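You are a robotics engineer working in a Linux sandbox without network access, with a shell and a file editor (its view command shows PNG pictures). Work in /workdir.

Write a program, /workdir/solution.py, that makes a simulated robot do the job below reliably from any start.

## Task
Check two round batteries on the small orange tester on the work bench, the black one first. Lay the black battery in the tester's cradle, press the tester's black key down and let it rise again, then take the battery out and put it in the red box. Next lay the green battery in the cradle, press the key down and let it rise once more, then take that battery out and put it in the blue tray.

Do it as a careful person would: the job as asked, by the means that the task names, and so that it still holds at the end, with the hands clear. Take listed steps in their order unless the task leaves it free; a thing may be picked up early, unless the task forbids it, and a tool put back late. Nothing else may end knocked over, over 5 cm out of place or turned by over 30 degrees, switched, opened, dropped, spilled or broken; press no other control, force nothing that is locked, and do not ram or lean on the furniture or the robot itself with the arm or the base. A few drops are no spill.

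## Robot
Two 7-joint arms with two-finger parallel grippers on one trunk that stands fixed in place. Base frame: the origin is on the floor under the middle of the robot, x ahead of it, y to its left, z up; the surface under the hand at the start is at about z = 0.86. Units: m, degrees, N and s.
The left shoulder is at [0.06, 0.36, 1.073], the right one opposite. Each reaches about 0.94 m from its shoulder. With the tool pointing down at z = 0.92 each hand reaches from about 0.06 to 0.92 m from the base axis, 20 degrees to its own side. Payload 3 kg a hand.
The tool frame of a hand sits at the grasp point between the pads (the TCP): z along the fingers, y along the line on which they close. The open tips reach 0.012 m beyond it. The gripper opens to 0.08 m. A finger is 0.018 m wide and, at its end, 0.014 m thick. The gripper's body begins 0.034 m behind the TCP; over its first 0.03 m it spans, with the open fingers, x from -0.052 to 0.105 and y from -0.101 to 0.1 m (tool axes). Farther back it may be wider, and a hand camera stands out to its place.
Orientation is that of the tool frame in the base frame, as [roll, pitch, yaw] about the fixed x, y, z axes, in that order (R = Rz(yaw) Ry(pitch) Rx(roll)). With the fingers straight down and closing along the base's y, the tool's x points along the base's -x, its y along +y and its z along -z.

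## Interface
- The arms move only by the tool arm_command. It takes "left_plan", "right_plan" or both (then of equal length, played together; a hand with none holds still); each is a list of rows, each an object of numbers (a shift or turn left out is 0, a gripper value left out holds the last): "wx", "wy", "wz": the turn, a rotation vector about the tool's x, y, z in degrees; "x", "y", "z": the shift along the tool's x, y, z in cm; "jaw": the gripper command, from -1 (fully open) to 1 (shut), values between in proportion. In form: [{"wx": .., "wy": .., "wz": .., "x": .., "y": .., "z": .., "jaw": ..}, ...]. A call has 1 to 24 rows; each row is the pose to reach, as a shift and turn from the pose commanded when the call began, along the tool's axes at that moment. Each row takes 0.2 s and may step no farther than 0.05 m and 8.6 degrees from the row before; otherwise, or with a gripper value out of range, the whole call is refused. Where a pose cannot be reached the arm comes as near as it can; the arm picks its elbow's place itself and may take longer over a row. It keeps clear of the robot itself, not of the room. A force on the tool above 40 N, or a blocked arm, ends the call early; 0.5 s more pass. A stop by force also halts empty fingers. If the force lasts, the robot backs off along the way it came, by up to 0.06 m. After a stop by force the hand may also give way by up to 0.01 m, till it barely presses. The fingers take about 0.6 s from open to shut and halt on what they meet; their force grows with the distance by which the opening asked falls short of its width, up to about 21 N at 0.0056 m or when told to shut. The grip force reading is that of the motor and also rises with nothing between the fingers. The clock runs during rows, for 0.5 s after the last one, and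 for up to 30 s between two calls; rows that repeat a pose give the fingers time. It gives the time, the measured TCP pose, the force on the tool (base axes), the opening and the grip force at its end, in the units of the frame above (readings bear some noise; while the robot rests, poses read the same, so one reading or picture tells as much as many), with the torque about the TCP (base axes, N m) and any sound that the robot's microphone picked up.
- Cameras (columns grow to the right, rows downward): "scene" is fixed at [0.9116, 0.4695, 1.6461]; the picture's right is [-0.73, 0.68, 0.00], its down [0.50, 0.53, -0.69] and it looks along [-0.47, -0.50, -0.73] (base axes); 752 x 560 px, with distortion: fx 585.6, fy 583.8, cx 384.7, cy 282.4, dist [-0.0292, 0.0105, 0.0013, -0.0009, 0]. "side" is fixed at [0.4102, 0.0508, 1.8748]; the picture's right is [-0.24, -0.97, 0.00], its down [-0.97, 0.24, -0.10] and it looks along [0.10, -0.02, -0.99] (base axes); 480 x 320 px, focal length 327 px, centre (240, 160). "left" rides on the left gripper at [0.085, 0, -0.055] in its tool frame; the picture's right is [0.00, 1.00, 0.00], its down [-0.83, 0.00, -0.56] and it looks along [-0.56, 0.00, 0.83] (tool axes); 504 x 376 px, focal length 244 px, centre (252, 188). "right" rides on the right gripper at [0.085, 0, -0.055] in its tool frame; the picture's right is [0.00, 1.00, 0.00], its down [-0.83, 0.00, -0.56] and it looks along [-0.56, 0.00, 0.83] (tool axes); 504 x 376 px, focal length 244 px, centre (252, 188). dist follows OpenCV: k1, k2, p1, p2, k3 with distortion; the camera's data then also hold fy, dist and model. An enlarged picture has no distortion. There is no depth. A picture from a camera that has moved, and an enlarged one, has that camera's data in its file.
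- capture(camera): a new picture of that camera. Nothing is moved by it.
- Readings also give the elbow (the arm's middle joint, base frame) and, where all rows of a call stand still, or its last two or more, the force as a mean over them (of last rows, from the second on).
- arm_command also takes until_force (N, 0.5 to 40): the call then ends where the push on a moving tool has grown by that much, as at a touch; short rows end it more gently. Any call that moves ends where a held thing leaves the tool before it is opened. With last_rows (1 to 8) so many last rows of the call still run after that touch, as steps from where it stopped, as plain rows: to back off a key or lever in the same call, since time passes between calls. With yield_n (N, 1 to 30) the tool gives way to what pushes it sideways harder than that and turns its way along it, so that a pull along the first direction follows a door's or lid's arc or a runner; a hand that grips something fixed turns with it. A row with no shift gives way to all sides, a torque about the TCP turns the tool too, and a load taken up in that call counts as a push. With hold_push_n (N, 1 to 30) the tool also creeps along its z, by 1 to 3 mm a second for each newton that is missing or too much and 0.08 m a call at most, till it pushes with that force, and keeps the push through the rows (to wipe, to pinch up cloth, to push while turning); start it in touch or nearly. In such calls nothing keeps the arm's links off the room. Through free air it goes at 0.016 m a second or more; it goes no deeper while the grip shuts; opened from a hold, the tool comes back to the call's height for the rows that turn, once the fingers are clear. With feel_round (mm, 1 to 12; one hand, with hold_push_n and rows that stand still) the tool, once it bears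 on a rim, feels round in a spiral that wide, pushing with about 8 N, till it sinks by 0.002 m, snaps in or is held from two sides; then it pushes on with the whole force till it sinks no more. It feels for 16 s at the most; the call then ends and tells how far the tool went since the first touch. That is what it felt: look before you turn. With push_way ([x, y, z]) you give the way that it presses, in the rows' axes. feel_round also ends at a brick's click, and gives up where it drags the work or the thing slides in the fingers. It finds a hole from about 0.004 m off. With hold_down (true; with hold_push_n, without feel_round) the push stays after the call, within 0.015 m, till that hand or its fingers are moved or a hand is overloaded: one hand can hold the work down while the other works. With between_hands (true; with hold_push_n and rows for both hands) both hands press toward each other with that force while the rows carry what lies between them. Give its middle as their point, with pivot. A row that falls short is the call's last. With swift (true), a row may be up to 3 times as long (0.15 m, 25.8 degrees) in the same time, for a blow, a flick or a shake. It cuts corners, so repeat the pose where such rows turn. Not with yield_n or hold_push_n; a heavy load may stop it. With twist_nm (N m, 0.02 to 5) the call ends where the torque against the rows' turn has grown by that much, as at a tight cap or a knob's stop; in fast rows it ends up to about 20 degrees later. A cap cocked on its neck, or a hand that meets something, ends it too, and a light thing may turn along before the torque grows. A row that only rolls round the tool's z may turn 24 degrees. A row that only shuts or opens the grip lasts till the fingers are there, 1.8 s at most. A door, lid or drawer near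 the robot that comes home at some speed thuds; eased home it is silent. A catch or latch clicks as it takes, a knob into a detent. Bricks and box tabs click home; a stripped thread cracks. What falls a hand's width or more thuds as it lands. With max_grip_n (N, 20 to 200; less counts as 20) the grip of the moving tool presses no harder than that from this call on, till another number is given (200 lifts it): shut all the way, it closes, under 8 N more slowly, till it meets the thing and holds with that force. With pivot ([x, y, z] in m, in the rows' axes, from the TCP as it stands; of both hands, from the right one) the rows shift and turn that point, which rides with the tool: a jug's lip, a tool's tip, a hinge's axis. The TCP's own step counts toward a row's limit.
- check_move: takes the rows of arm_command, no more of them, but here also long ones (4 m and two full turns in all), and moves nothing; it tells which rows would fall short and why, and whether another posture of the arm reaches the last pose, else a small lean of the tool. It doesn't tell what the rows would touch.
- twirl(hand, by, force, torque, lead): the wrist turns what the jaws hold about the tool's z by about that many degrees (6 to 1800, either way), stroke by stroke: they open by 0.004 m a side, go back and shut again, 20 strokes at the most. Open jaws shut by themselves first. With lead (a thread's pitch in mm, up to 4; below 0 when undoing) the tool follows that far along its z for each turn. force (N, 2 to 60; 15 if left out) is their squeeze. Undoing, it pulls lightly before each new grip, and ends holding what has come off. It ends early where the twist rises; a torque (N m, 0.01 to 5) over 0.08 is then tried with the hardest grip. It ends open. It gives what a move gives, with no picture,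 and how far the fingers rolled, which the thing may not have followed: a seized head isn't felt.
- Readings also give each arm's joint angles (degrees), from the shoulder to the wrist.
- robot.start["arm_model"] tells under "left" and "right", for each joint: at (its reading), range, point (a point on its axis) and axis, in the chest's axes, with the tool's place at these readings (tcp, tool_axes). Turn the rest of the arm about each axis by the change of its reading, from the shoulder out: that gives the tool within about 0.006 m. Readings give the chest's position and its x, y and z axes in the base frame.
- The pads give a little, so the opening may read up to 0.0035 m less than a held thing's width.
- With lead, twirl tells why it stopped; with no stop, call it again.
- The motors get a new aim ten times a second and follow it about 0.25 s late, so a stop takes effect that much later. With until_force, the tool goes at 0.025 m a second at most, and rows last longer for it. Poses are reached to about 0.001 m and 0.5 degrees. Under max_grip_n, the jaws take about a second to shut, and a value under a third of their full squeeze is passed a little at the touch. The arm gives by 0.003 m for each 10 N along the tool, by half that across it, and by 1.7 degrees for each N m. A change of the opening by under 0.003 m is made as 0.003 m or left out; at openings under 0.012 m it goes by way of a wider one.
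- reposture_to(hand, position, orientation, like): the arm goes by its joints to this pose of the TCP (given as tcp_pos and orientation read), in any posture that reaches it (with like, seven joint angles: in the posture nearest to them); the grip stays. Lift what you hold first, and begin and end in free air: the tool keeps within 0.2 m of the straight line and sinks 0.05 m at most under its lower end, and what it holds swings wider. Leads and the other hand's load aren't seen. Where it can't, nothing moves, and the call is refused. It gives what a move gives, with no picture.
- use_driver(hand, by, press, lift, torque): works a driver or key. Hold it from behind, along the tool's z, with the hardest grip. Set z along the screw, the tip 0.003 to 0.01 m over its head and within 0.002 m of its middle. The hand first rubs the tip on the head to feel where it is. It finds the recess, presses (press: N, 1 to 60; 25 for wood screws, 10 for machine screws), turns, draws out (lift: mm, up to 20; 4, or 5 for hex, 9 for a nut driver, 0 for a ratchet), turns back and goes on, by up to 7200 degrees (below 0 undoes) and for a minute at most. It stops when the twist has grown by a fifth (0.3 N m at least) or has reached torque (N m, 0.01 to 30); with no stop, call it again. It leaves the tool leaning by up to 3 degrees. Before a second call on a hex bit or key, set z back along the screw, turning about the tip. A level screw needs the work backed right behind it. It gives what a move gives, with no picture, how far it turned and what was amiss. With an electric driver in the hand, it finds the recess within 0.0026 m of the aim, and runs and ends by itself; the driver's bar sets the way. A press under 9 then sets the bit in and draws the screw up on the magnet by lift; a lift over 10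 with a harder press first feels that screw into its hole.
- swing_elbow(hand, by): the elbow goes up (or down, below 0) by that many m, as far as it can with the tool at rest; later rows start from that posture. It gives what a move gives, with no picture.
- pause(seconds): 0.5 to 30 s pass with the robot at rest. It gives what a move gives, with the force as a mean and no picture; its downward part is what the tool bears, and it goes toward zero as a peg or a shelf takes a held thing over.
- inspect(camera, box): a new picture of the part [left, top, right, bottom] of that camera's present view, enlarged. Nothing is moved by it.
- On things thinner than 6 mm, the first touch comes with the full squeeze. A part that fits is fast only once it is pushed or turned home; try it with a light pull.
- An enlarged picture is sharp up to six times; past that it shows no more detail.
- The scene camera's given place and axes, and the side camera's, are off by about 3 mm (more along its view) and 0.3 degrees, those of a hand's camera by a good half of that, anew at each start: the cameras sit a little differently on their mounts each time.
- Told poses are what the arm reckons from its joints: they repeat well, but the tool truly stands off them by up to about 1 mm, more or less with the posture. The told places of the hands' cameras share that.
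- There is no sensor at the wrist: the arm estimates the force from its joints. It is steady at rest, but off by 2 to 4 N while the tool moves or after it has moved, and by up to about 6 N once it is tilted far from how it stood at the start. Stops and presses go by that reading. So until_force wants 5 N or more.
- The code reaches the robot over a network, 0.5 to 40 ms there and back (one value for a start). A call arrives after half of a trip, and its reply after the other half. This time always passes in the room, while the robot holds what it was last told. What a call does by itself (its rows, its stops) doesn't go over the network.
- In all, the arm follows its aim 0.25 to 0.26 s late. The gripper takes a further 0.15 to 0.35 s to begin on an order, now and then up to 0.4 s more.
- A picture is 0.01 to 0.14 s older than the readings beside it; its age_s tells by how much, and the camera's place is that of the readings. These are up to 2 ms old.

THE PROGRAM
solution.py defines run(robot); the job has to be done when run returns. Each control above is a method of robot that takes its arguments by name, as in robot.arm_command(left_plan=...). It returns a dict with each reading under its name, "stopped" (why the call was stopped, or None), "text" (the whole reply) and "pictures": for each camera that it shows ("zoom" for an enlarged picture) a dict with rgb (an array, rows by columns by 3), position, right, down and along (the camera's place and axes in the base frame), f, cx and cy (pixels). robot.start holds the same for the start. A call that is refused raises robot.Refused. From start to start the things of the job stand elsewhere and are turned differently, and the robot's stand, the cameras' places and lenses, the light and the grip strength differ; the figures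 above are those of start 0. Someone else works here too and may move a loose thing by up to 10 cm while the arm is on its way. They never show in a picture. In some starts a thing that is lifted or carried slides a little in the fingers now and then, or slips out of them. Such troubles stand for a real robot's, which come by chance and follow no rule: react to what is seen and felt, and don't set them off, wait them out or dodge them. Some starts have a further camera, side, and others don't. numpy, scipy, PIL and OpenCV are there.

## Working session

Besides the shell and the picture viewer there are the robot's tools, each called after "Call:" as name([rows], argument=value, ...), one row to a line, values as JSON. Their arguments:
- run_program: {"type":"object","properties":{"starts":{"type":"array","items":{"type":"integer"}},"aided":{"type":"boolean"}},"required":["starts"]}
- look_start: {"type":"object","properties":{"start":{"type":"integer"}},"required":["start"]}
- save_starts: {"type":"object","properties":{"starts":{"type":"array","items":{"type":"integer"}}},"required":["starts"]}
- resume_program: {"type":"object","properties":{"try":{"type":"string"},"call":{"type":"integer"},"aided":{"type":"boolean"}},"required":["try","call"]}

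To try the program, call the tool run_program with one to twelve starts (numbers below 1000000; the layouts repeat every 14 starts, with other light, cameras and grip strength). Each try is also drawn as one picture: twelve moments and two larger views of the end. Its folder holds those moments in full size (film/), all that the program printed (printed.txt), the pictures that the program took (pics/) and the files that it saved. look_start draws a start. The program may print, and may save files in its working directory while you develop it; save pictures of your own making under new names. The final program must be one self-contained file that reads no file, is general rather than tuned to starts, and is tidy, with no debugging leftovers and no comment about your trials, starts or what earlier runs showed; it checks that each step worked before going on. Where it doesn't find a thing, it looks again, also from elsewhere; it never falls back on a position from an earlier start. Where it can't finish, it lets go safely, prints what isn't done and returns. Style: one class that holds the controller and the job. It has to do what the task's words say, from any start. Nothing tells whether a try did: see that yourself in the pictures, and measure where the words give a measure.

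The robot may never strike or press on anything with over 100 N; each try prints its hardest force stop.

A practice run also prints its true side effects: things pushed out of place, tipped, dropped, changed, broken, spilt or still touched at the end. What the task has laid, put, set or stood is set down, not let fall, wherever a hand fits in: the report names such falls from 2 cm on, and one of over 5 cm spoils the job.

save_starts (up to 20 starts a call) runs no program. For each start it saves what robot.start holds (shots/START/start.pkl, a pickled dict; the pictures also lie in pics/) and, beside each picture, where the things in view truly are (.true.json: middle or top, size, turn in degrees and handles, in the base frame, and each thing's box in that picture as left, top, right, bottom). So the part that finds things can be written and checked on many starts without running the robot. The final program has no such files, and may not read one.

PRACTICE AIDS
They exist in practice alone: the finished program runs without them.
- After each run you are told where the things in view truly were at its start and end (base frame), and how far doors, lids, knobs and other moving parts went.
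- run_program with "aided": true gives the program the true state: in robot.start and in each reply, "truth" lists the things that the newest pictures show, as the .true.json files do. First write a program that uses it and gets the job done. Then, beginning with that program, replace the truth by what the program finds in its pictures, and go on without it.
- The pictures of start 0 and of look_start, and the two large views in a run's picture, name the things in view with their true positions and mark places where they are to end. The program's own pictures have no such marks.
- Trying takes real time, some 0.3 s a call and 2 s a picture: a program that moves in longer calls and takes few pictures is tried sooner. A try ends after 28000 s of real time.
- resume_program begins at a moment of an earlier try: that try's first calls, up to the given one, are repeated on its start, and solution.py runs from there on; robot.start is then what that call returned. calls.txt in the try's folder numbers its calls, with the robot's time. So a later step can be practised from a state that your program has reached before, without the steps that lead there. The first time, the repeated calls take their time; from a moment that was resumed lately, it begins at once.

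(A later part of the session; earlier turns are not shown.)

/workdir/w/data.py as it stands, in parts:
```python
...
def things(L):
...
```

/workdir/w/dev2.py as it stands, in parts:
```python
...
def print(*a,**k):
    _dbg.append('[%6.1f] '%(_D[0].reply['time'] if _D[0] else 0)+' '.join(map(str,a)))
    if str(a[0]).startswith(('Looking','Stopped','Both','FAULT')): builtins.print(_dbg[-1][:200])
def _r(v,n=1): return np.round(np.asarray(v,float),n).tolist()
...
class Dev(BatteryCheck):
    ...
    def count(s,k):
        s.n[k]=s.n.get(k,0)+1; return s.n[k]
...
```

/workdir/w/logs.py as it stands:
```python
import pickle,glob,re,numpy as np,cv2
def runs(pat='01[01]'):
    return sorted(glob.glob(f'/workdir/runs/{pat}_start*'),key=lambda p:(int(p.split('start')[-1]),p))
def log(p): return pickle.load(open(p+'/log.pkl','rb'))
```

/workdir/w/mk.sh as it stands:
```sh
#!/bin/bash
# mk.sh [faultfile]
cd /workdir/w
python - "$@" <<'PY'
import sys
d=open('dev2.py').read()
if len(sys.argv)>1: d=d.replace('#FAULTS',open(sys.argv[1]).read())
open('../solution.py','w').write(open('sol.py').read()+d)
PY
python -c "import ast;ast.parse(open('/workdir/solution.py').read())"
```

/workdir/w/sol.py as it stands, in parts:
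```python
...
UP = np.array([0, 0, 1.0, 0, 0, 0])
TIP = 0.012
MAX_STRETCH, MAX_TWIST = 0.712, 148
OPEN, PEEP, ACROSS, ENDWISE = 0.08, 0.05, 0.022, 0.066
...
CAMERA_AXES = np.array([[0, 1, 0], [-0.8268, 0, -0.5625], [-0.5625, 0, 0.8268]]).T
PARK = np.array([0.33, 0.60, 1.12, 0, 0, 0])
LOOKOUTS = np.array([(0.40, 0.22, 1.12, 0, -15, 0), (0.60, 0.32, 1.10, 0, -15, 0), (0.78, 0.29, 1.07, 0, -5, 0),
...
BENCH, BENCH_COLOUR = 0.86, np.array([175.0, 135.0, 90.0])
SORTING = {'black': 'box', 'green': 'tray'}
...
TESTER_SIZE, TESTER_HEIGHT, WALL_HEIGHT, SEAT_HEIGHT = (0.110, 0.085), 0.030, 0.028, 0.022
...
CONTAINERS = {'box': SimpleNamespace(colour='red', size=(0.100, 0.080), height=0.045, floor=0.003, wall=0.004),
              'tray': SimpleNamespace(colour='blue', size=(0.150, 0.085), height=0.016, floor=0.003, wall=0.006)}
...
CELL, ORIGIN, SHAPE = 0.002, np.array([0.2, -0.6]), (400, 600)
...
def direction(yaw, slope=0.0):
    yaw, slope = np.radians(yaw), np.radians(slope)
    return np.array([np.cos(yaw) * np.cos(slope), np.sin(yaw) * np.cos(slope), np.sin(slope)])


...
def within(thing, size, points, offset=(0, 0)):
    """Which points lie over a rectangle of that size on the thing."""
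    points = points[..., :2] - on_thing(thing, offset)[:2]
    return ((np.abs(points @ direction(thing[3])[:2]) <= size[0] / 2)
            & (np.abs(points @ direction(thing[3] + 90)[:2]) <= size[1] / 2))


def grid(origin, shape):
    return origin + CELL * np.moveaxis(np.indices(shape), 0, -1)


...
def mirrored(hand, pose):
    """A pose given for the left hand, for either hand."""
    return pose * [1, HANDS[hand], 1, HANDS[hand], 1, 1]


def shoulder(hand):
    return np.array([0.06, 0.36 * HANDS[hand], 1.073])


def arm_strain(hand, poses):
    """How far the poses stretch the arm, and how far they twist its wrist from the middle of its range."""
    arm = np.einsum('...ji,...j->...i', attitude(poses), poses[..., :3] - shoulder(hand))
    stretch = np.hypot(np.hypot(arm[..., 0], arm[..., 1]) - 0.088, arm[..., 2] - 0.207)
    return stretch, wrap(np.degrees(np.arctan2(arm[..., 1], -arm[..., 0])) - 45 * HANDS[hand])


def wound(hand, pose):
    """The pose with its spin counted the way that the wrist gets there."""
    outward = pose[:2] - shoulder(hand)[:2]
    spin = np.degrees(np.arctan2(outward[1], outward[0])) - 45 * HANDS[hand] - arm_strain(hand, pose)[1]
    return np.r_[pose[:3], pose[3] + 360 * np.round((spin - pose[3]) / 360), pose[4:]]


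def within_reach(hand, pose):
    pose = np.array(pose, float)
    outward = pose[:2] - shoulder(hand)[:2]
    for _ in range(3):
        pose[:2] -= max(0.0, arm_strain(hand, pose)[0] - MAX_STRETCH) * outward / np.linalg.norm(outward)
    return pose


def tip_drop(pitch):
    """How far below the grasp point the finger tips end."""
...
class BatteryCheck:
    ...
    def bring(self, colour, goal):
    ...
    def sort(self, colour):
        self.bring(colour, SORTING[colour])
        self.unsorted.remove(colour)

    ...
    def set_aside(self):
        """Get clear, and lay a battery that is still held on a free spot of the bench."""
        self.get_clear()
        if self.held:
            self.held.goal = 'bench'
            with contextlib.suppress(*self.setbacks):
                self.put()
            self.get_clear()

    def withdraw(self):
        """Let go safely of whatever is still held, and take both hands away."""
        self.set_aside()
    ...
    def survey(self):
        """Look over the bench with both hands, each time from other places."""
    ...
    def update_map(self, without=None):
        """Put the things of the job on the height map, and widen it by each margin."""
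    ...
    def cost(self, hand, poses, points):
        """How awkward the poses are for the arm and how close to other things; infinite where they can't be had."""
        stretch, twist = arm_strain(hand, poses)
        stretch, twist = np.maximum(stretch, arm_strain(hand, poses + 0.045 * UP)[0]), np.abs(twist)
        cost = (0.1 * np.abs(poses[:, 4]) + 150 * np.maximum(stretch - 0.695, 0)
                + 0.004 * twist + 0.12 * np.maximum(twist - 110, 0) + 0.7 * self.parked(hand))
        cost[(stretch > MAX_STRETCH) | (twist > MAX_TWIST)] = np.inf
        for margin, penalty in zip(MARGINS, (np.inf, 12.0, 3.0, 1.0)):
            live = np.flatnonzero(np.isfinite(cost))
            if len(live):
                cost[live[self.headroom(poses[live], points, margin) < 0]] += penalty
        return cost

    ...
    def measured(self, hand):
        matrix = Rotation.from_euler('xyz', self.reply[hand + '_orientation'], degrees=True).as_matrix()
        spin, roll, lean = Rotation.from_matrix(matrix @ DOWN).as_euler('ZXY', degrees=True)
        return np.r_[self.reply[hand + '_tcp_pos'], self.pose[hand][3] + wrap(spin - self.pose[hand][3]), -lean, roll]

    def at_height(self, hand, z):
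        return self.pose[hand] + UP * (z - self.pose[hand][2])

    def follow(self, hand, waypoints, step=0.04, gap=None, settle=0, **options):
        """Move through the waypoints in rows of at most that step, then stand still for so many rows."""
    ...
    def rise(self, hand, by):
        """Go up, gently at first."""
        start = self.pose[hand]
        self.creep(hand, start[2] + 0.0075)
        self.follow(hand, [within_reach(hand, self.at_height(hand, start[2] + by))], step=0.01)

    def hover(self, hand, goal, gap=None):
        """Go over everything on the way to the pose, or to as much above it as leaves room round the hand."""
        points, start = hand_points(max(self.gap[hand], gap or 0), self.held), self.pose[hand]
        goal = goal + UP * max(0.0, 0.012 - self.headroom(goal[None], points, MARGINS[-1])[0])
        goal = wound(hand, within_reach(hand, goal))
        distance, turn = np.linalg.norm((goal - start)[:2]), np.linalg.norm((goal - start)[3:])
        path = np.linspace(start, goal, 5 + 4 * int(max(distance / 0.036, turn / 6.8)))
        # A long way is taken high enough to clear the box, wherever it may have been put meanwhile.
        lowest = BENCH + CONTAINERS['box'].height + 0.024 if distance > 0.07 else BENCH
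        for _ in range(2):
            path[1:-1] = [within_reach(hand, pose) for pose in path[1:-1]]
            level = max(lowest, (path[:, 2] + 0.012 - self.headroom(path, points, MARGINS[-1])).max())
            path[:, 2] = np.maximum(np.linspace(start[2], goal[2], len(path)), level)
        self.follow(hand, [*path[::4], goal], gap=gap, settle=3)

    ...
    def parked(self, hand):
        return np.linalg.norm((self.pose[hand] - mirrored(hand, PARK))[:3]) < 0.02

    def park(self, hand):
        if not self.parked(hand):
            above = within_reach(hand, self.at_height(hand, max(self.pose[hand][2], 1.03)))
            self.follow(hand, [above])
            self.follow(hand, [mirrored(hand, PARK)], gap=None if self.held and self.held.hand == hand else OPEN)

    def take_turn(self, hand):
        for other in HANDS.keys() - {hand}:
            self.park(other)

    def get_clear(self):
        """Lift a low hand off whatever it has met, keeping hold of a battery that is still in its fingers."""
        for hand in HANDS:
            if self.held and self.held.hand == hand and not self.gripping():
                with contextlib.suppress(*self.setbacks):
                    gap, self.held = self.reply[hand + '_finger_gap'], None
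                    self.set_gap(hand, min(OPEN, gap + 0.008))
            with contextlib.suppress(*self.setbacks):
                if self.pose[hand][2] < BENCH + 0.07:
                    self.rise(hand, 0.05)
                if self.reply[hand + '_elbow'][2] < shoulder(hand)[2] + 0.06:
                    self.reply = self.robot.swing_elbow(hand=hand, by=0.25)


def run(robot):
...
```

View /workdir/runs/027_start63/film.png

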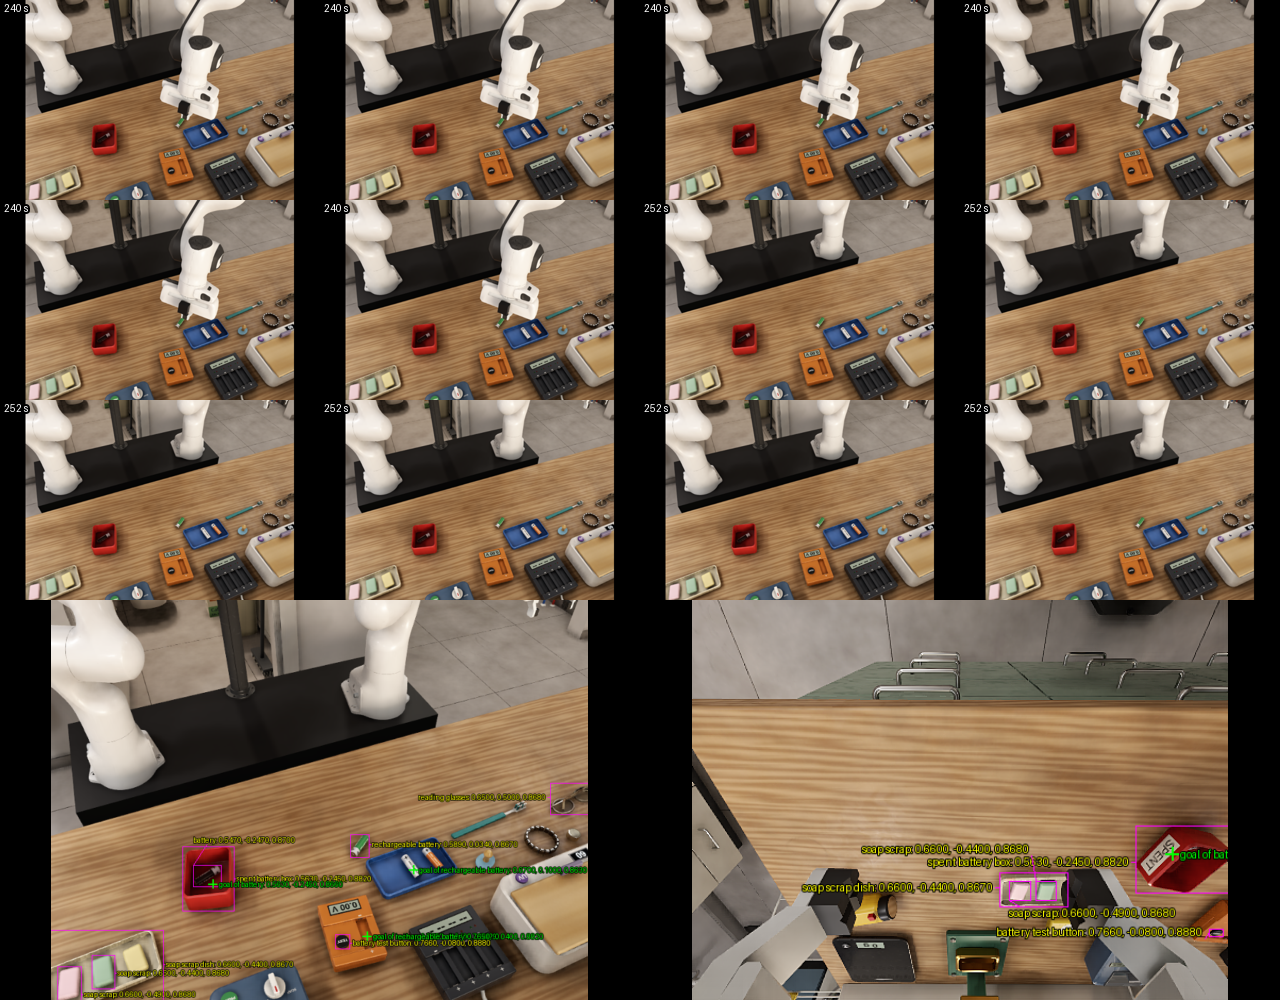

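```bash
cd /workdir && python - <<'EOF'
p='w/sol.py'; s=open(p).read()
def rep(a,b):
    global s
    assert s.count(a)==1,(s.count(a),a)
    s=s.replace(a,b)
rep("MAX_STRETCH, MAX_TWIST = 0.712, 148","MIN_STRETCH, MAX_STRETCH, MAX_TWIST = 0.29, 0.712, 148")
rep('''def within_reach(hand, pose):
    pose = np.array(pose, float)
    outward = pose[:2] - shoulder(hand)[:2]
    for _ in range(3):
        pose[:2] -= max(0.0, arm_strain(hand, pose)[0] - MAX_STRETCH) * outward / np.linalg.norm(outward)
    return pose
''','''def within_reach(hand, pose):
    """The pose, shifted toward the shoulder or away from it if the arm would be overstretched or cramped."""
    pose = np.array(pose, float)
    outward = pose[:2] - shoulder(hand)[:2]
    for _ in range(3):
        stretch = arm_strain(hand, pose)[0]
        pose[:2] += (np.clip(stretch, MIN_STRETCH, MAX_STRETCH) - stretch) * outward / np.linalg.norm(outward)
    return pose
''')
rep('''        stretch, twist = arm_strain(hand, poses)
        stretch, twist = np.maximum(stretch, arm_strain(hand, poses + 0.045 * UP)[0]), np.abs(twist)
        cost = (0.1 * np.abs(poses[:, 4]) + 150 * np.maximum(stretch - 0.695, 0)
                + 0.004 * twist + 0.12 * np.maximum(twist - 110, 0) + 0.7 * self.parked(hand))
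        cost[(stretch > MAX_STRETCH) | (twist > MAX_TWIST)] = np.inf
''','''        stretches, twists = arm_strain(hand, np.stack([poses, poses + 0.045 * UP]).reshape(-1, 6))
        least, most, twist = *np.sort(stretches.reshape(2, -1), 0), np.abs(twists[:len(poses)])
        cost = (0.1 * np.abs(poses[:, 4]) + 150 * np.maximum(most - 0.695, 0) + 30 * np.maximum(0.33 - least, 0)
                + 0.004 * twist + 0.12 * np.maximum(twist - 110, 0) + 0.7 * self.parked(hand))
        cost[(least < MIN_STRETCH) | (most > MAX_STRETCH) | (twist > MAX_TWIST)] = np.inf
''')
rep("np.stack([poses, poses + 0.045 * UP]).reshape(-1, 6)","np.vstack([poses, poses + 0.045 * UP])")
rep('''        lowest = BENCH + CONTAINERS['box'].height + 0.024 if distance > 0.07 else BENCH
''','''        lowest = BENCH + CONTAINERS['box'].height + 0.024 if distance > 0.07 else BENCH
        if distance > 0.07 and self.shoulder_roll(hand) > 40:
            with contextlib.suppress(self.robot.Refused):
                self.reply = self.robot.swing_elbow(hand=hand, by=0.25)
''')
rep('''    def park(self, hand):
        if not self.parked(hand):
            above = within_reach(hand, self.at_height(hand, max(self.pose[hand][2], 1.03)))
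            self.follow(hand, [above])
            self.follow(hand, [mirrored(hand, PARK)], gap=None if self.held and self.held.hand == hand else OPEN)
''','''    def park(self, hand):
        if self.parked(hand):
            return
        if self.shoulder_roll(hand) > 75:
            self.unwind(hand)
        above = within_reach(hand, self.at_height(hand, max(self.pose[hand][2], 1.03)))
        holding = self.held and self.held.hand == hand
        self.follow(hand, [above])
        self.follow(hand, [mirrored(hand, PARK)], gap=None if holding else OPEN, settle=1)

    def shoulder_roll(self, hand):
        return abs(self.reply[hand + '_joint angles'][2])

    def unwind(self, hand):
        """Draw in an arm that has rolled over at the shoulder, and bring it back to its first posture by its joints."""
        pose, home = self.at_height(hand, PARK[2]), mirrored(hand, PARK)
        pose[:2] += 0.25 * (shoulder(hand) - pose[:3])[:2]
        with contextlib.suppress(RuntimeError):
            self.follow(hand, [within_reach(hand, pose)])
        self.reply = self.robot.reposture_to(hand=hand, position=home[:3].tolist(), orientation=[180.0, 0.0, 180.0],
                                             like=list(self.robot.start[hand + '_joint angles']))
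        self.pose[hand] = home
        self.pose[hand] = self.measured(hand)
''')
rep('''            with contextlib.suppress(*self.setbacks):
                if self.pose[hand][2] < BENCH + 0.07:
                    self.rise(hand, 0.05)
                if self.reply[hand + '_elbow'][2] < shoulder(hand)[2] + 0.06:
                    self.reply = self.robot.swing_elbow(hand=hand, by=0.25)
''','''            if self.pose[hand][2] < BENCH + 0.07:
                with contextlib.suppress(*self.setbacks):
                    self.rise(hand, 0.05)
''')
rep('''        self.pose[hand] = home
        self.pose[hand] = self.measured(hand)
''','''        self.pose[hand] = wound(hand, self.measured(hand))
''')
open(p,'w').write(s)
EOF
cat > w/f_exp2.py <<'EOF'
def _exp(s):
    s.tag='park'; s.get_clear(); s.park('left'); print('FAULT',s.reply['left_joint angles'],_r(s.pose['left'],3),s.reply['left_finger_gap'])
    s.survey(); s.unsorted=['green']; s.bring('green','tester'); print('FAULT done')
Dev.run=_exp
EOF
bash w/mk.sh f_exp2.py; cat w/off.py | head -60
```

```text
"""offline harness: real vision code on logged pictures"""
import sys,time,pickle,glob,os,warnings
sys.path.insert(0,'/workdir/w')
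import sol; from sol import *; from mont import montage
from logs import runs,log
np.set_printoptions(precision=2,suppress=True,linewidth=220)
def true(T,name):
    if name in ('black','green'): t=T[name]; return np.r_[t['centre'], t['yaw'], 0]
    if name=='box': t=T['spent battery box']; return np.r_[t['centre'][:2],0.86,t['yaw'],0]
    if name=='tray': t=T['battery tray']; return np.r_[t['top'][:2],0.86,t['yaw'],0]
    t=T['battery tester cradle']; p=np.r_[t['top'][:2],0.86,t['yaw']+90,0]; p[:3]=on_thing(p,-CRADLE); return p
def err(q,t,sym=False):
    d=q[:3]-t[:3]; return np.r_[1e3*d@direction(t[3]),1e3*d@direction(t[3]+90),1e3*d[2],wrap(2*(q[3]-t[3]))/2 if sym else wrap(q[3]-t[3]),q[4]-t[4]]
def job(L):
    start={h+k:v for h in HANDS for k,v in (('_orientation',[180,0,180]),('_tcp_pos',[0.5,0.2*HANDS[h],1.1]),('_finger_gap',0.08))}
    b=BatteryCheck(SimpleNamespace(start=start,Refused=KeyError))
    for h in HANDS:
        b.pose[h]=mirrored(h,PARK)
        b.calibrate(h,[(l['pose'],l['pic']) for l in L if l['tag']=='survey0' and l['hand']==h])
    return b
def V(b,l,masked=True):
    b.reply[l['hand']+'_finger_gap']=l['gap']; b.held=l['held'] and SimpleNamespace(**l['held'])
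    v=b.view(l['hand'],l['pose'],l['pic'],masked); b.held=None; return v
def show(v,name=None,pose=None,k=1):
    im=cv2.resize(np.clip(np.nan_to_num(v.rgb),0,255).astype(np.uint8)[:,:,::-1],None,fx=k,fy=k)
    if name:
        for a,c in (project(v,edges(name,pose,v)[0])+0.5)*k-0.5: cv2.line(im,tuple(np.rint(a*16).astype(int)),tuple(np.rint(c*16).astype(int)),(255,0,255),1,cv2.LINE_AA,4)
    return im
col=lambda H:cv2.applyColorMap(np.clip(H[::-1,::-1]*2500,0,255).astype(np.uint8),cv2.COLORMAP_TURBO)
```

Call:
resume_program(try="020_start63", call=131, aided=true)

```text
start 63: the program ran to its end; ended at 272 s after 17 calls; force stops 0; side effects: none; picture: runs/028_start63/film.png
truly, at the start (base frame, m): battery middle [0.621, -0.143, 0.867], turned 94.0 degrees; battery tester cradle top [0.765, -0.042, 0.882], turned -98.0 degrees; battery test button middle [0.765, -0.082, 0.888], slid to -0.0 (shut 0.0, open 0.003); spent battery box middle [0.563, -0.245, 0.882], turned -15.0 degrees; rechargeable battery middle [0.373, 0.177, 0.867], turned -112.0 degrees; battery tray top [0.67, 0.1, 0.863], turned -90.0 degrees; toothbrush middle [0.63, 0.302, 0.867], turned 94.0 degrees; uv steriliser start button middle [0.797, 0.225, 0.934], slid to -0.0 (shut 0.0, open 0.003); rechargeable battery middle [0.67, 0.145, 0.87], turned -174.0 degrees; baby soother middle [0.71, 0.235, 0.878], turned 110.0 degrees; rechargeable battery middle [0.67, 0.1, 0.87], turned -177.0 degrees; battery tray middle [0.67, 0.1, 0.868], turned -90.0 degrees; link bracelet middle [0.71, 0.365, 0.865], turned 90.0 degrees; label word dial middle [0.808, -0.204, 0.927], turned to -0.0 degrees (shut -60.0, open 60.0); soap scrap middle [0.66, -0.39, 0.868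], turned 98.0 degrees; print button middle [0.8, -0.268, 0.919], slid to -0.0 (shut 0.0, open 0.003)
truly, at the end (base frame, m): battery middle [0.547, -0.247, 0.87], turned 108.0 degrees; battery tester cradle top [0.765, -0.04, 0.882], turned -98.0 degrees; battery test button middle [0.766, -0.08, 0.888], slid to -0.0 (shut 0.0, open 0.003); spent battery box middle [0.563, -0.245, 0.882], turned -15.0 degrees; rechargeable battery middle [0.589, 0.034, 0.867], turned -55.0 degrees; battery tray top [0.67, 0.1, 0.863], turned -90.0 degrees; rechargeable battery middle [0.67, 0.1, 0.87], turned -177.0 degrees; battery tray middle [0.67, 0.1, 0.868], turned -90.0 degrees; rechargeable battery middle [0.67, 0.145, 0.87], turned -174.0 degrees; battery tester middle [0.751, -0.058, 0.875], turned -98.0 degrees; baby soother middle [0.71, 0.235, 0.878], turned 110.0 degrees; uv steriliser start button middle [0.797, 0.225, 0.934], slid to -0.0 (shut 0.0, open 0.003); toothbrush middle [0.63, 0.302, 0.867], turned 94.0 degrees; battery charger middle [0.85, 0.085, 0.876], turned -90.0 degrees; label word dial middle [0.808, -0.204, 0.927], turned to -0.0 degrees (shut -60.0, open 60.0); link bracelet middle [0.71, 0.365, 0.865], turned 90.0 degrees
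truly, parts that move: battery test button slides from 0 (shut) to 3 (open) mm: -0 at the start, -0 to -0 on the way, -0 at the end; uv steriliser start button slides from 0 (shut) to 3 (open) mm: -0 at the start, -0 to -0 on the way, -0 at the end; label word dial turns from -60 (shut) to 60 (open) degrees: -0 at the start, -0 to -0 on the way, -0 at the end; print button slides from 0 (shut) to 3 (open) mm: -0 at the start, -0 to -0 on the way, -0 at the end; uv steriliser lid turns from 0 (shut) to 105 (open) degrees: -0 at the start, -0 to -0 on the way, -0 at the end; bench inner left top drawer slides from 0 (shut) to 347 (open) mm: 0 at the start, 0 to 0 on the way, 0 at the end; ultrasonic cleaner lid turns from 0 (shut) to 105 (open) degrees: -0 at the start, -0 to -0 on the way, -0 at the end
[ 249.5] FAULT [34.0, -70.2, -51.4, 140.4, -47.7, 96.7, 3.7] [0.33, 0.6, 1.12, 0.0, 0.0, 0.0] 0.0798
FAILED  calibrate
    views = [self.view(hand, *shot) for shot in shots]
             ~~~~~~~~~^^^^^^^^^^^^^
  File "solution.py", line 1072, in view
    if picture['f']!=s.robot.start['pictures'][hand]['f']: s.keep(hand,picture,'zoom')
                     ~~~~~~~~~~~~~~~~~~~~~~~~~^^^^^^
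KeyError: 'left'
```

```bash
cd /workdir && python - <<'EOF'
p='w/sol.py'; s=open(p).read()
def rep(a,b):
    global s
    assert s.count(a)==1,(s.count(a),a)
    s=s.replace(a,b)
rep("like=list(self.robot.start[hand + '_joint angles']))","like=PARK_JOINTS)")
rep("PARK = np.array([0.33, 0.60, 1.12, 0, 0, 0])","PARK, PARK_JOINTS = np.array([0.33, 0.60, 1.12, 0, 0, 0]), [-40, -35, 0, 145, 0, 70, -40]")
rep("bring it back to its first posture by its joints","take it by its joints to its usual parked posture")
open(p,'w').write(s)
EOF
cat > w/f_move.py <<'EOF'
_survey=Dev.survey
def survey(s):
    _survey(s)
    if not hasattr(s,'rng'):
        s.rng=np.random.default_rng(int(s.robot.start['pictures']['scene']['rgb'].sum()))
        s.todo=['black','box','green']; s.todo=[['tester','box','green'],['black','box','tray'],['black','green','tray']][s.rng.integers(3)]
    if s.todo:
        n=s.todo.pop(0); d=s.rng.choice([0.012,0.025,0.05,0.09])
        if n in s.things:
            true=s.things[n].copy()
            for _ in range(200):
                s.things[n][:2]=true[:2]+d*direction(s.rng.uniform(0,360))[:2]
                size=(0.06,0.03) if n in SORTING else TESTER_SIZE if n=='tester' else CONTAINERS[n].size
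                keep=s.things[n].copy(); s.things[n]=true+[5,0,0,0,0]; s.update_map(); s.things[n]=keep
                if (s.tops[0.002][within(keep,size,grid(ORIGIN,SHAPE))]<BENCH+0.018).all() and keep[0]>0.33: break
            s.things[n][3]+=s.rng.uniform(-20,20); s.update_map(); print('FAULT moved',n,d)
Dev.survey=survey
EOF
bash w/mk.sh f_move.py
```

```text
(no output)
```

Call:
run_program(starts=[70,72,73,75,77,78], aided=true)

```text
start 70: the program ran to its end; ended at 524 s after 294 calls; force stops 0; side effects: none; picture: runs/029_start70/film.png
truly, at the start (base frame, m): battery middle [0.586, 0.117, 0.867], turned -86.0 degrees; battery tester cradle top [0.765, 0.058, 0.882], turned -98.0 degrees; battery test button middle [0.765, 0.018, 0.888], slid to -0.0 (shut 0.0, open 0.003); spent battery box middle [0.448, -0.089, 0.882], turned -101.0 degrees; rechargeable battery middle [0.433, 0.259, 0.867], turned 4.0 degrees; battery tray top [0.67, 0.2, 0.863], turned -90.0 degrees; print button middle [0.8, -0.168, 0.919], slid to -0.0 (shut 0.0, open 0.003); label word dial middle [0.808, -0.104, 0.927], turned to -0.0 degrees (shut -60.0, open 60.0); soap scrap middle [0.66, -0.29, 0.868], turned 98.0 degrees; tape cassette middle [0.77, -0.285, 0.87], turned -90.0 degrees; soap scrap middle [0.66, -0.34, 0.868], turned 90.0 degrees; label printer middle [0.86, -0.117, 0.889], turned -90.0 degrees; soap scrap dish middle [0.66, -0.34, 0.867], turned -87.0 degrees; toothbrush middle [0.63, 0.402, 0.867], turned 94.0 degrees; label printer lid middle [0.898, -0.13, 0.923], turned to -0.0 degrees (shut 0.0, open 105.0); soap scrap middle [0.66, -0.39, 0.868], turned 82.0 degrees
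truly, at the end (base frame, m): battery middle [0.447, -0.088, 0.87], turned -41.0 degrees; battery tester cradle top [0.765, 0.058, 0.882], turned -98.0 degrees; battery test button middle [0.765, 0.018, 0.888], slid to -0.0 (shut 0.0, open 0.003); spent battery box middle [0.448, -0.089, 0.882], turned -101.0 degrees; rechargeable battery middle [0.67, 0.158, 0.87], turned -60.0 degrees; battery tray top [0.67, 0.2, 0.863], turned -90.0 degrees; reading glasses middle [0.65, 0.6, 0.868], turned 98.0 degrees; torch switch middle [0.691, -0.66, 0.904], slid to -0.0 (shut 0.0, open 0.012); torch crank middle [0.691, -0.726, 0.917], turned to 0.0 degrees (shut 0.0, open 360.0); toothbrush middle [0.63, 0.402, 0.867], turned 94.0 degrees; nine-volt battery middle [0.65, 0.76, 0.868], turned -100.0 degrees
truly, parts that move: battery test button slides from 0 (shut) to 3 (open) mm: -0 at the start, -0 to 3 on the way, -0 at the end; print button slides from 0 (shut) to 3 (open) mm: -0 at the start, -0 to -0 on the way, -0 at the end; label word dial turns from -60 (shut) to 60 (open) degrees: -0 at the start, -0 to -0 on the way, -0 at the end; label printer lid turns from 0 (shut) to 105 (open) degrees: -0 at the start, -0 to -0 on the way, -0 at the end; uv steriliser start button slides from 0 (shut) to 3 (open) mm: -0 at the start, -0 to -0 on the way, -0 at the end; torch switch slides from 0 (shut) to 12 (open) mm: -0 at the start, -0 to -0 on the way, -0 at the end; torch crank turns from 0 (shut) to 360 (open) degrees: 0 at the start, 0 to 0 on the way, 0 at the end; uv steriliser lid turns from 0 (shut) to 105 (open) degrees: -0 at the start, -0 to -0 on the way, -0 at the end
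[  56.1] FAULT moved black 0.09
[  71.6] Looking again because the black battery is not to be seen.
[ 129.9] FAULT moved green 0.05
[ 246.1] Looking again because the green battery is not to be seen.
[ 307.3] FAULT moved tray 0.05
[ 393.2] Looking again because the tray is not where it was.
[ 518.4] Both batteries are checked and put away.

start 72: the program ran to its end; ended at 253 s after 152 calls; force stops 0; side effects: none; picture: runs/029_start72/film.png
truly, at the start (base frame, m): battery middle [0.557, 0.113, 0.867], turned 116.0 degrees; battery tester cradle top [0.765, -0.042, 0.882], turned -98.0 degrees; battery test button middle [0.765, -0.082, 0.888], slid to -0.0 (shut 0.0, open 0.003); spent battery box middle [0.589, -0.138, 0.882], turned -34.0 degrees; rechargeable battery middle [0.457, 0.088, 0.867], turned 127.0 degrees; battery tray top [0.67, 0.1, 0.863], turned -90.0 degrees; uv steriliser start button middle [0.797, 0.225, 0.934], slid to -0.0 (shut 0.0, open 0.003); toothbrush middle [0.63, 0.302, 0.867], turned 94.0 degrees; soap scrap middle [0.66, -0.39, 0.868], turned 98.0 degrees; baby soother middle [0.71, 0.235, 0.878], turned 110.0 degrees; print button middle [0.8, -0.268, 0.919], slid to -0.0 (shut 0.0, open 0.003); label word dial middle [0.808, -0.204, 0.927], turned to -0.0 degrees (shut -60.0, open 60.0); rechargeable battery middle [0.67, 0.145, 0.87], turned -174.0 degrees; link bracelet middle [0.71, 0.365, 0.865], turned 90.0 degrees; ultrasonic cleaner start button middle [0.775, 0.502, 0.98], slid to -0.0 (shut 0.0, open 0.003); soap scrap middle [0.66, -0.44, 0.868], turned 90.0 degrees
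truly, at the end (base frame, m): battery middle [0.589, -0.137, 0.87], turned 56.0 degrees; battery tester cradle top [0.765, -0.042, 0.882], turned -98.0 degrees; battery test button middle [0.765, -0.082, 0.888], slid to -0.0 (shut 0.0, open 0.003); spent battery box middle [0.589, -0.138, 0.882], turned -34.0 degrees; rechargeable battery middle [0.671, 0.066, 0.87], turned 60.0 degrees; battery tray top [0.67, 0.1, 0.863], turned -90.0 degrees; nine-volt battery middle [0.65, 0.66, 0.868], turned -100.0 degrees; reading glasses middle [0.65, 0.5, 0.868], turned 98.0 degrees; soap scrap middle [0.66, -0.49, 0.868], turned 82.0 degrees; soap scrap middle [0.66, -0.44, 0.868], turned 90.0 degrees; soap scrap dish middle [0.66, -0.44, 0.867], turned -87.0 degrees
truly, parts that move: battery test button slides from 0 (shut) to 3 (open) mm: -0 at the start, -0 to 3 on the way, -0 at the end; uv steriliser start button slides from 0 (shut) to 3 (open) mm: -0 at the start, -0 to -0 on the way, -0 at the end; print button slides from 0 (shut) to 3 (open) mm: -0 at the start, -0 to -0 on the way, -0 at the end; label word dial turns from -60 (shut) to 60 (open) degrees: -0 at the start, -0 to -0 on the way, -0 at the end; ultrasonic cleaner start button slides from 0 (shut) to 3 (open) mm: -0 at the start, -0 to -0 on the way, -0 at the end; uv steriliser lid turns from 0 (shut) to 105 (open) degrees: -0 at the start, -0 to -0 on the way, -0 at the end; bench inner left top drawer slides from 0 (shut) to 347 (open) mm: 0 at the start, 0 to 0 on the way, 0 at the end; ultrasonic cleaner lid turns from 0 (shut) to 105 (open) degrees: -0 at the start, -0 to -0 on the way, -0 at the end
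[  55.3] FAULT moved black 0.025
[ 247.0] Both batteries are checked and put away.

start 73: the program ran to its end; ended at 457 s after 266 calls; force stops 0; side effects: none; picture: runs/029_start73/film.png
truly, at the start (base frame, m): battery middle [0.561, -0.088, 0.867], turned 79.0 degrees; battery tester cradle top [0.765, 0.008, 0.882], turned -98.0 degrees; battery test button middle [0.765, -0.032, 0.888], slid to -0.0 (shut 0.0, open 0.003); spent battery box middle [0.468, -0.219, 0.882], turned 81.0 degrees; rechargeable battery middle [0.544, 0.097, 0.867], turned 37.0 degrees; battery tray top [0.67, 0.15, 0.863], turned -90.0 degrees; soap scrap middle [0.66, -0.34, 0.868], turned 98.0 degrees; soap scrap middle [0.66, -0.39, 0.868], turned 90.0 degrees; soap scrap dish middle [0.66, -0.39, 0.867], turned -87.0 degrees; print button middle [0.8, -0.218, 0.919], slid to -0.0 (shut 0.0, open 0.003); soap scrap middle [0.66, -0.44, 0.868], turned 82.0 degrees; tape cassette middle [0.77, -0.335, 0.87], turned -90.0 degrees; label word dial middle [0.808, -0.154, 0.927], turned to -0.0 degrees (shut -60.0, open 60.0); rechargeable battery middle [0.67, 0.195, 0.87], turned -174.0 degrees; rechargeable battery middle [0.67, 0.15, 0.87], turned -177.0 degrees; press ram middle [0.895, -0.51, 1.039], slid to -0.0 (shut 0.0, open 0.08)
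truly, at the end (base frame, m): battery middle [0.467, -0.219, 0.87], turned 6.0 degrees; battery tester cradle top [0.765, 0.008, 0.882], turned -98.0 degrees; battery test button middle [0.765, -0.032, 0.888], slid to -0.0 (shut 0.0, open 0.003); spent battery box middle [0.468, -0.219, 0.882], turned 81.0 degrees; rechargeable battery middle [0.658, 0.101, 0.87], turned -6.0 degrees; battery tray top [0.67, 0.15, 0.863], turned -90.0 degrees; reading glasses middle [0.65, 0.55, 0.868], turned 98.0 degrees; torch switch middle [0.691, -0.71, 0.904], slid to -0.0 (shut 0.0, open 0.012); soap scrap middle [0.66, -0.44, 0.868], turned 82.0 degrees; torch crank middle [0.691, -0.776, 0.917], turned to 0.0 degrees (shut 0.0, open 360.0)
truly, parts that move: battery test button slides from 0 (shut) to 3 (open) mm: -0 at the start, -0 to 3 on the way, -0 at the end; print button slides from 0 (shut) to 3 (open) mm: -0 at the start, -0 to -0 on the way, -0 at the end; label word dial turns from -60 (shut) to 60 (open) degrees: -0 at the start, -0 to -0 on the way, -0 at the end; press ram slides from 0 (shut) to 80 (open) mm: -0 at the start, -0 to -0 on the way, -0 at the end; uv steriliser start button slides from 0 (shut) to 3 (open) mm: -0 at the start, -0 to -0 on the way, -0 at the end; uv steriliser lid turns from 0 (shut) to 105 (open) degrees: -0 at the start, -0 to -0 on the way, -0 at the end; torch crank turns from 0 (shut) to 360 (open) degrees: 0 at the start, 0 to 0 on the way, 0 at the end; bench inner left top drawer slides from 0 (shut) to 347 (open) mm: 0 at the start, 0 to 0 on the way, 0 at the end
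[  56.5] FAULT moved black 0.09
[  71.6] Looking again because the black battery is not to be seen.
[ 129.2] FAULT moved green 0.09
[ 256.2] Looking again because the green battery is not to be seen.
[ 317.9] FAULT moved tray 0.05
[ 398.4] Looking again because the tray is not where it was.
[ 456.8] Both batteries are checked and put away.

start 75: the program ran to its end; ended at 348 s after 204 calls; force stops 0; side effects: none; picture: runs/029_start75/film.png
truly, at the start (base frame, m): battery middle [0.694, -0.133, 0.867], turned -179.0 degrees; battery tester cradle top [0.765, 0.008, 0.882], turned -98.0 degrees; battery test button middle [0.765, -0.032, 0.888], slid to -0.0 (shut 0.0, open 0.003); spent battery box middle [0.48, -0.072, 0.882], turned 165.0 degrees; rechargeable battery middle [0.445, 0.123, 0.867], turned 55.0 degrees; battery tray top [0.67, 0.15, 0.863], turned -90.0 degrees; print button middle [0.8, -0.218, 0.919], slid to -0.0 (shut 0.0, open 0.003); label word dial middle [0.808, -0.154, 0.927], turned to -0.0 degrees (shut -60.0, open 60.0); soap scrap middle [0.66, -0.34, 0.868], turned 98.0 degrees; soap scrap middle [0.66, -0.39, 0.868], turned 90.0 degrees; soap scrap dish middle [0.66, -0.39, 0.867], turned -87.0 degrees; tape cassette middle [0.77, -0.335, 0.87], turned -90.0 degrees; toothbrush middle [0.63, 0.352, 0.867], turned 94.0 degrees; rechargeable battery middle [0.67, 0.195, 0.87], turned -174.0 degrees; label printer middle [0.86, -0.167, 0.889], turned -90.0 degrees; label printer lid middle [0.898, -0.18, 0.923], turned to -0.0 degrees (shut 0.0, open 105.0)
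truly, at the end (base frame, m): battery middle [0.48, -0.073, 0.87], turned 76.0 degrees; battery tester cradle top [0.765, 0.008, 0.882], turned -98.0 degrees; battery test button middle [0.765, -0.032, 0.888], slid to -0.0 (shut 0.0, open 0.003); spent battery box middle [0.48, -0.072, 0.882], turned 165.0 degrees; rechargeable battery middle [0.67, 0.109, 0.87], turned 60.0 degrees; battery tray top [0.67, 0.15, 0.863], turned -90.0 degrees; reading glasses middle [0.65, 0.55, 0.868], turned 98.0 degrees; torch switch middle [0.691, -0.71, 0.904], slid to -0.0 (shut 0.0, open 0.012); soap scrap middle [0.66, -0.44, 0.868], turned 82.0 degrees
truly, parts that move: battery test button slides from 0 (shut) to 3 (open) mm: -0 at the start, -0 to 3 on the way, -0 at the end; print button slides from 0 (shut) to 3 (open) mm: -0 at the start, -0 to -0 on the way, -0 at the end; label word dial turns from -60 (shut) to 60 (open) degrees: -0 at the start, -0 to -0 on the way, -0 at the end; label printer lid turns from 0 (shut) to 105 (open) degrees: -0 at the start, -0 to -0 on the way, -0 at the end; uv steriliser start button slides from 0 (shut) to 3 (open) mm: -0 at the start, -0 to -0 on the way, -0 at the end; torch crank turns from 0 (shut) to 360 (open) degrees: 0 at the start, 0 to 0 on the way, 0 at the end; bench inner left top drawer slides from 0 (shut) to 347 (open) mm: 0 at the start, 0 to 0 on the way, 0 at the end; uv steriliser lid turns from 0 (shut) to 105 (open) degrees: -0 at the start, -0 to -0 on the way, -0 at the end
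[  55.9] FAULT moved black 0.05
[  74.8] Looking again because the black battery is not to be seen.
[ 131.5] FAULT moved green 0.012
[ 342.0] Both batteries are checked and put away.

start 77: the program ran to its end; ended at 261 s after 152 calls; force stops 0; side effects: none; picture: runs/029_start77/film.png
truly, at the start (base frame, m): battery middle [0.621, -0.143, 0.867], turned 94.0 degrees; battery tester cradle top [0.765, -0.042, 0.882], turned -98.0 degrees; battery test button middle [0.765, -0.082, 0.888], slid to -0.0 (shut 0.0, open 0.003); spent battery box middle [0.563, -0.245, 0.882], turned -15.0 degrees; rechargeable battery middle [0.373, 0.177, 0.867], turned -112.0 degrees; battery tray top [0.67, 0.1, 0.863], turned -90.0 degrees; rechargeable battery middle [0.67, 0.145, 0.87], turned -174.0 degrees; rechargeable battery middle [0.67, 0.1, 0.87], turned -177.0 degrees; battery tray middle [0.67, 0.1, 0.868], turned -90.0 degrees; label word dial middle [0.808, -0.204, 0.927], turned to -0.0 degrees (shut -60.0, open 60.0); soap scrap middle [0.66, -0.39, 0.868], turned 98.0 degrees; toothbrush middle [0.63, 0.302, 0.867], turned 94.0 degrees; print button middle [0.8, -0.268, 0.919], slid to -0.0 (shut 0.0, open 0.003); uv steriliser start button middle [0.797, 0.225, 0.934], slid to -0.0 (shut 0.0, open 0.003); baby soother middle [0.71, 0.235, 0.878], turned 110.0 degrees; battery tester middle [0.75, -0.06, 0.875], turned -98.0 degrees
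truly, at the end (base frame, m): battery middle [0.562, -0.246, 0.87], turned 45.0 degrees; battery tester cradle top [0.765, -0.042, 0.882], turned -98.0 degrees; battery test button middle [0.765, -0.083, 0.888], slid to -0.0 (shut 0.0, open 0.003); spent battery box middle [0.563, -0.245, 0.882], turned -15.0 degrees; rechargeable battery middle [0.67, 0.066, 0.87], turned 60.0 degrees; battery tray top [0.67, 0.1, 0.863], turned -90.0 degrees; soap scrap middle [0.66, -0.49, 0.868], turned 82.0 degrees; soap scrap middle [0.66, -0.44, 0.868], turned 90.0 degrees; soap scrap dish middle [0.66, -0.44, 0.867], turned -87.0 degrees
truly, parts that move: battery test button slides from 0 (shut) to 3 (open) mm: -0 at the start, -0 to 3 on the way, -0 at the end; label word dial turns from -60 (shut) to 60 (open) degrees: -0 at the start, -0 to -0 on the way, -0 at the end; print button slides from 0 (shut) to 3 (open) mm: -0 at the start, -0 to -0 on the way, -0 at the end; uv steriliser start button slides from 0 (shut) to 3 (open) mm: -0 at the start, -0 to -0 on the way, -0 at the end; bench inner left top drawer slides from 0 (shut) to 347 (open) mm: 0 at the start, 0 to 0 on the way, 0 at the end; uv steriliser lid turns from 0 (shut) to 105 (open) degrees: -0 at the start, -0 to -0 on the way, -0 at the end; ultrasonic cleaner lid turns from 0 (shut) to 105 (open) degrees: -0 at the start, -0 to -0 on the way, -0 at the end; bench inner right top drawer slides from 0 (shut) to 347 (open) mm: 0 at the start, 0 to 0 on the way, 0 at the end
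[  56.5] FAULT moved black 0.025
[ 255.2] Both batteries are checked and put away.

start 78: the program ran to its end; ended at 335 s after 191 calls; force stops 0; side effects: none; picture: runs/029_start78/film.png
truly, at the start (base frame, m): battery middle [0.46, -0.18, 0.867], turned 118.0 degrees; battery tester cradle top [0.715, 0.008, 0.882], turned -98.0 degrees; battery test button middle [0.715, -0.032, 0.888], slid to -0.0 (shut 0.0, open 0.003); spent battery box middle [0.632, -0.185, 0.882], turned 66.0 degrees; rechargeable battery middle [0.321, 0.046, 0.867], turned 112.0 degrees; battery tray top [0.62, 0.15, 0.863], turned -90.0 degrees; print button middle [0.75, -0.218, 0.919], slid to -0.0 (shut 0.0, open 0.003); soap scrap middle [0.61, -0.34, 0.868], turned 98.0 degrees; press ram middle [0.845, -0.51, 1.039], slid to -0.0 (shut 0.0, open 0.08); soap scrap middle [0.61, -0.39, 0.868], turned 90.0 degrees; soap scrap dish middle [0.61, -0.39, 0.867], turned -87.0 degrees; tape cassette middle [0.72, -0.335, 0.87], turned -90.0 degrees; label word dial middle [0.758, -0.154, 0.927], turned to -0.0 degrees (shut -60.0, open 60.0); soap press lever middle [0.875, -0.561, 1.205], turned to -0.0 degrees (shut 0.0, open 85.0); soap scrap middle [0.61, -0.44, 0.868], turned 82.0 degrees; rechargeable battery middle [0.62, 0.15, 0.87], turned -177.0 degrees
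truly, at the end (base frame, m): battery middle [0.632, -0.186, 0.87], turned 5.0 degrees; battery tester cradle top [0.715, 0.009, 0.882], turned -98.0 degrees; battery test button middle [0.715, -0.032, 0.888], slid to -0.0 (shut 0.0, open 0.003); spent battery box middle [0.632, -0.185, 0.882], turned 66.0 degrees; rechargeable battery middle [0.62, 0.117, 0.87], turned 60.0 degrees; battery tray top [0.62, 0.15, 0.863], turned -90.0 degrees; nine-volt battery middle [0.6, 0.71, 0.868], turned -100.0 degrees; torch switch middle [0.641, -0.711, 0.904], slid to -0.0 (shut 0.0, open 0.012); soap scrap middle [0.61, -0.44, 0.868], turned 82.0 degrees; torch crank middle [0.64, -0.776, 0.917], turned to 0.0 degrees (shut 0.0, open 360.0); toothbrush middle [0.58, 0.352, 0.867], turned 94.0 degrees; wind-up torch middle [0.658, -0.743, 0.883], turned -75.0 degrees; soap scrap middle [0.61, -0.39, 0.868], turned 90.0 degrees; soap scrap dish middle [0.61, -0.39, 0.867], turned -87.0 degrees; bench far right top drawer middle [0.475, -0.62, 0.706], slid to 0.0 (shut 0.0, open 0.347)
truly, parts that move: battery test button slides from 0 (shut) to 3 (open) mm: -0 at the start, -0 to 3 on the way, -0 at the end; print button slides from 0 (shut) to 3 (open) mm: -0 at the start, -0 to -0 on the way, -0 at the end; press ram slides from 0 (shut) to 80 (open) mm: -0 at the start, -0 to -0 on the way, -0 at the end; label word dial turns from -60 (shut) to 60 (open) degrees: -0 at the start, -0 to -0 on the way, -0 at the end; soap press lever turns from 0 (shut) to 85 (open) degrees: -0 at the start, -0 to -0 on the way, -0 at the end; torch switch slides from 0 (shut) to 12 (open) mm: -0 at the start, -0 to -0 on the way, -0 at the end; torch crank turns from 0 (shut) to 360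 (open) degrees: 0 at the start, 0 to 0 on the way, 0 at the end; uv steriliser start button slides from 0 (shut) to 3 (open) mm: -0 at the start, -0 to -0 on the way, -0 at the end
[  56.4] FAULT moved black 0.09
[  71.8] Looking again because the black battery is not to be seen.
[ 129.6] FAULT moved green 0.025
[ 328.6] Both batteries are checked and put away.
```

```bash
cd /workdir; tail -28 runs/029_start73/dbg.txt | cut -c1-200; grep -h "release bench" runs/0[12]*/dbg.txt | cut -c1-100 | awk 'NR%2==0' | head -20
```

```text
[ 357.9]       see green s 0.66 q 1.00 [0.1, -0.9, -0.8, 0.3, -0.7]
[ 357.9]       see green s 0.66 q 1.00 [0.1, -0.9, -0.8, 0.3, -0.7]
[ 359.8]       see tester s 1.00 q 1.00 [-0.3, -0.1, -0.4, -0.1, 0.0]
[ 366.2]       display [] [-1.8, 0.1, -0.2] [0.7685, -0.0324, 0.9141, -8.0, 11.7, 0.0]
[ 369.6]    heard click
[ 369.6]       display [0.891] [-3.6, 2.7, 7.0] [0.7685, -0.0329, 0.9018, -8.0, 11.8, 0.0]
[ 373.0]       display [0.998, 0.888] [-2.3, -0.9, -0.8] [0.768, -0.0329, 0.9145, -8.0, 11.7, 0.0]
[ 375.9] plan green tray -> tray left [0.767, 0.008, 0.901, 351.947, 4.0, 0.0] 0.022 0.7 cpu 2.7
[ 375.9]    look green left
[ 381.9]       see green s 0.76 q 1.00 [0.2, -1.0, -1.1, 0.4, -0.6]
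[ 381.9] plan green tray -> tray left [0.767, 0.008, 0.901, 351.947, 4.0, 0.0] 0.022 0.7 cpu 2.7
[ 390.8]    touch -0.3 [-4.2, 1.5, 3.4]
[ 392.5]    gap 0.0 0.0122 [-3.7, 1.1, 4.0]
[ 395.6]    release tray [0.713, 0.1743, 0.8816, 360.7382, 4.0, 0.0]
[ 398.4]       see held s 1.00 q 0.70 [0.2, -1.2, -0.2, 0.4, 2.1]
[ 398.4]       in hand [3.0, -0.0, 11.7] -> [2.9, 0.0, 14.1] gap 0.0122
[ 398.4]       see tray s 1.00 q 0.05 [-29.8, 38.8, -0.4, 15.3, 0.0]
[ 398.4] Looking again because the tray is not where it was.
[ 398.4]    release bench [0.5828, -0.0008, 0.8817, 345.0, 0.0, 0.0]
[ 400.0]    FORCE [-2.9, 0.5, 1.0] stopped in row 5 (left hand): the held thing left the tool; the commanded pose is now the measured one goal_tray [0.6341, 0.0691, 0.9311, -8.7974, 1.5, 0.1]
[ 401.8]    gap 0.008 0.0081 [-2.6, -0.1, 0.7]
[ 401.8] survey3
[ 456.8]       see tester s 0.75 q 1.00 [-0.6, 0.0, -0.1, 0.2, 0.0]
[ 456.8]       see box s 0.85 q 0.90 [-1.0, 0.3, 0.4, 0.2, 0.0]
[ 456.8]       see tray s 0.82 q 1.00 [1.4, 0.0, -0.3, -0.1, 0.0]
[ 456.8]       see green s 0.77 q 0.98 [-1.4, -0.5, -0.4, 0.1, -0.6]
[ 456.8]    cpu 5.4
[ 456.8] Both batteries are checked and put away.
[  91.4]    release bench [0.5778, -0.0592, 0.8766, 165.0, 24.0, 0.0]
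[  89.2]    release bench [0.5412, -0.0371, 0.8756, 75.0, 0.0, 0.0]
[  94.2]    release bench [0.52, 0.0795, 0.8754, 30.0, 0.0, 0.0]
[  90.3]    release bench [0.5401, -0.0412, 0.8742, 75.0, 0.0, 0.0]
[  90.6]    release bench [0.5842, -0.0203, 0.8779, 180.0, 16.0, 0.0]
[  94.4]    release bench [0.5837, -0.0613, 0.8767, 165.0, 20.0, 0.0]
[ 571.3]    release bench [0.5002, 0.0428, 0.8749, 270.0, 0.0, 0.0]
[ 396.6]    release bench [0.5787, 0.0403, 0.8793, 345.0, -4.0, 0.0]
```

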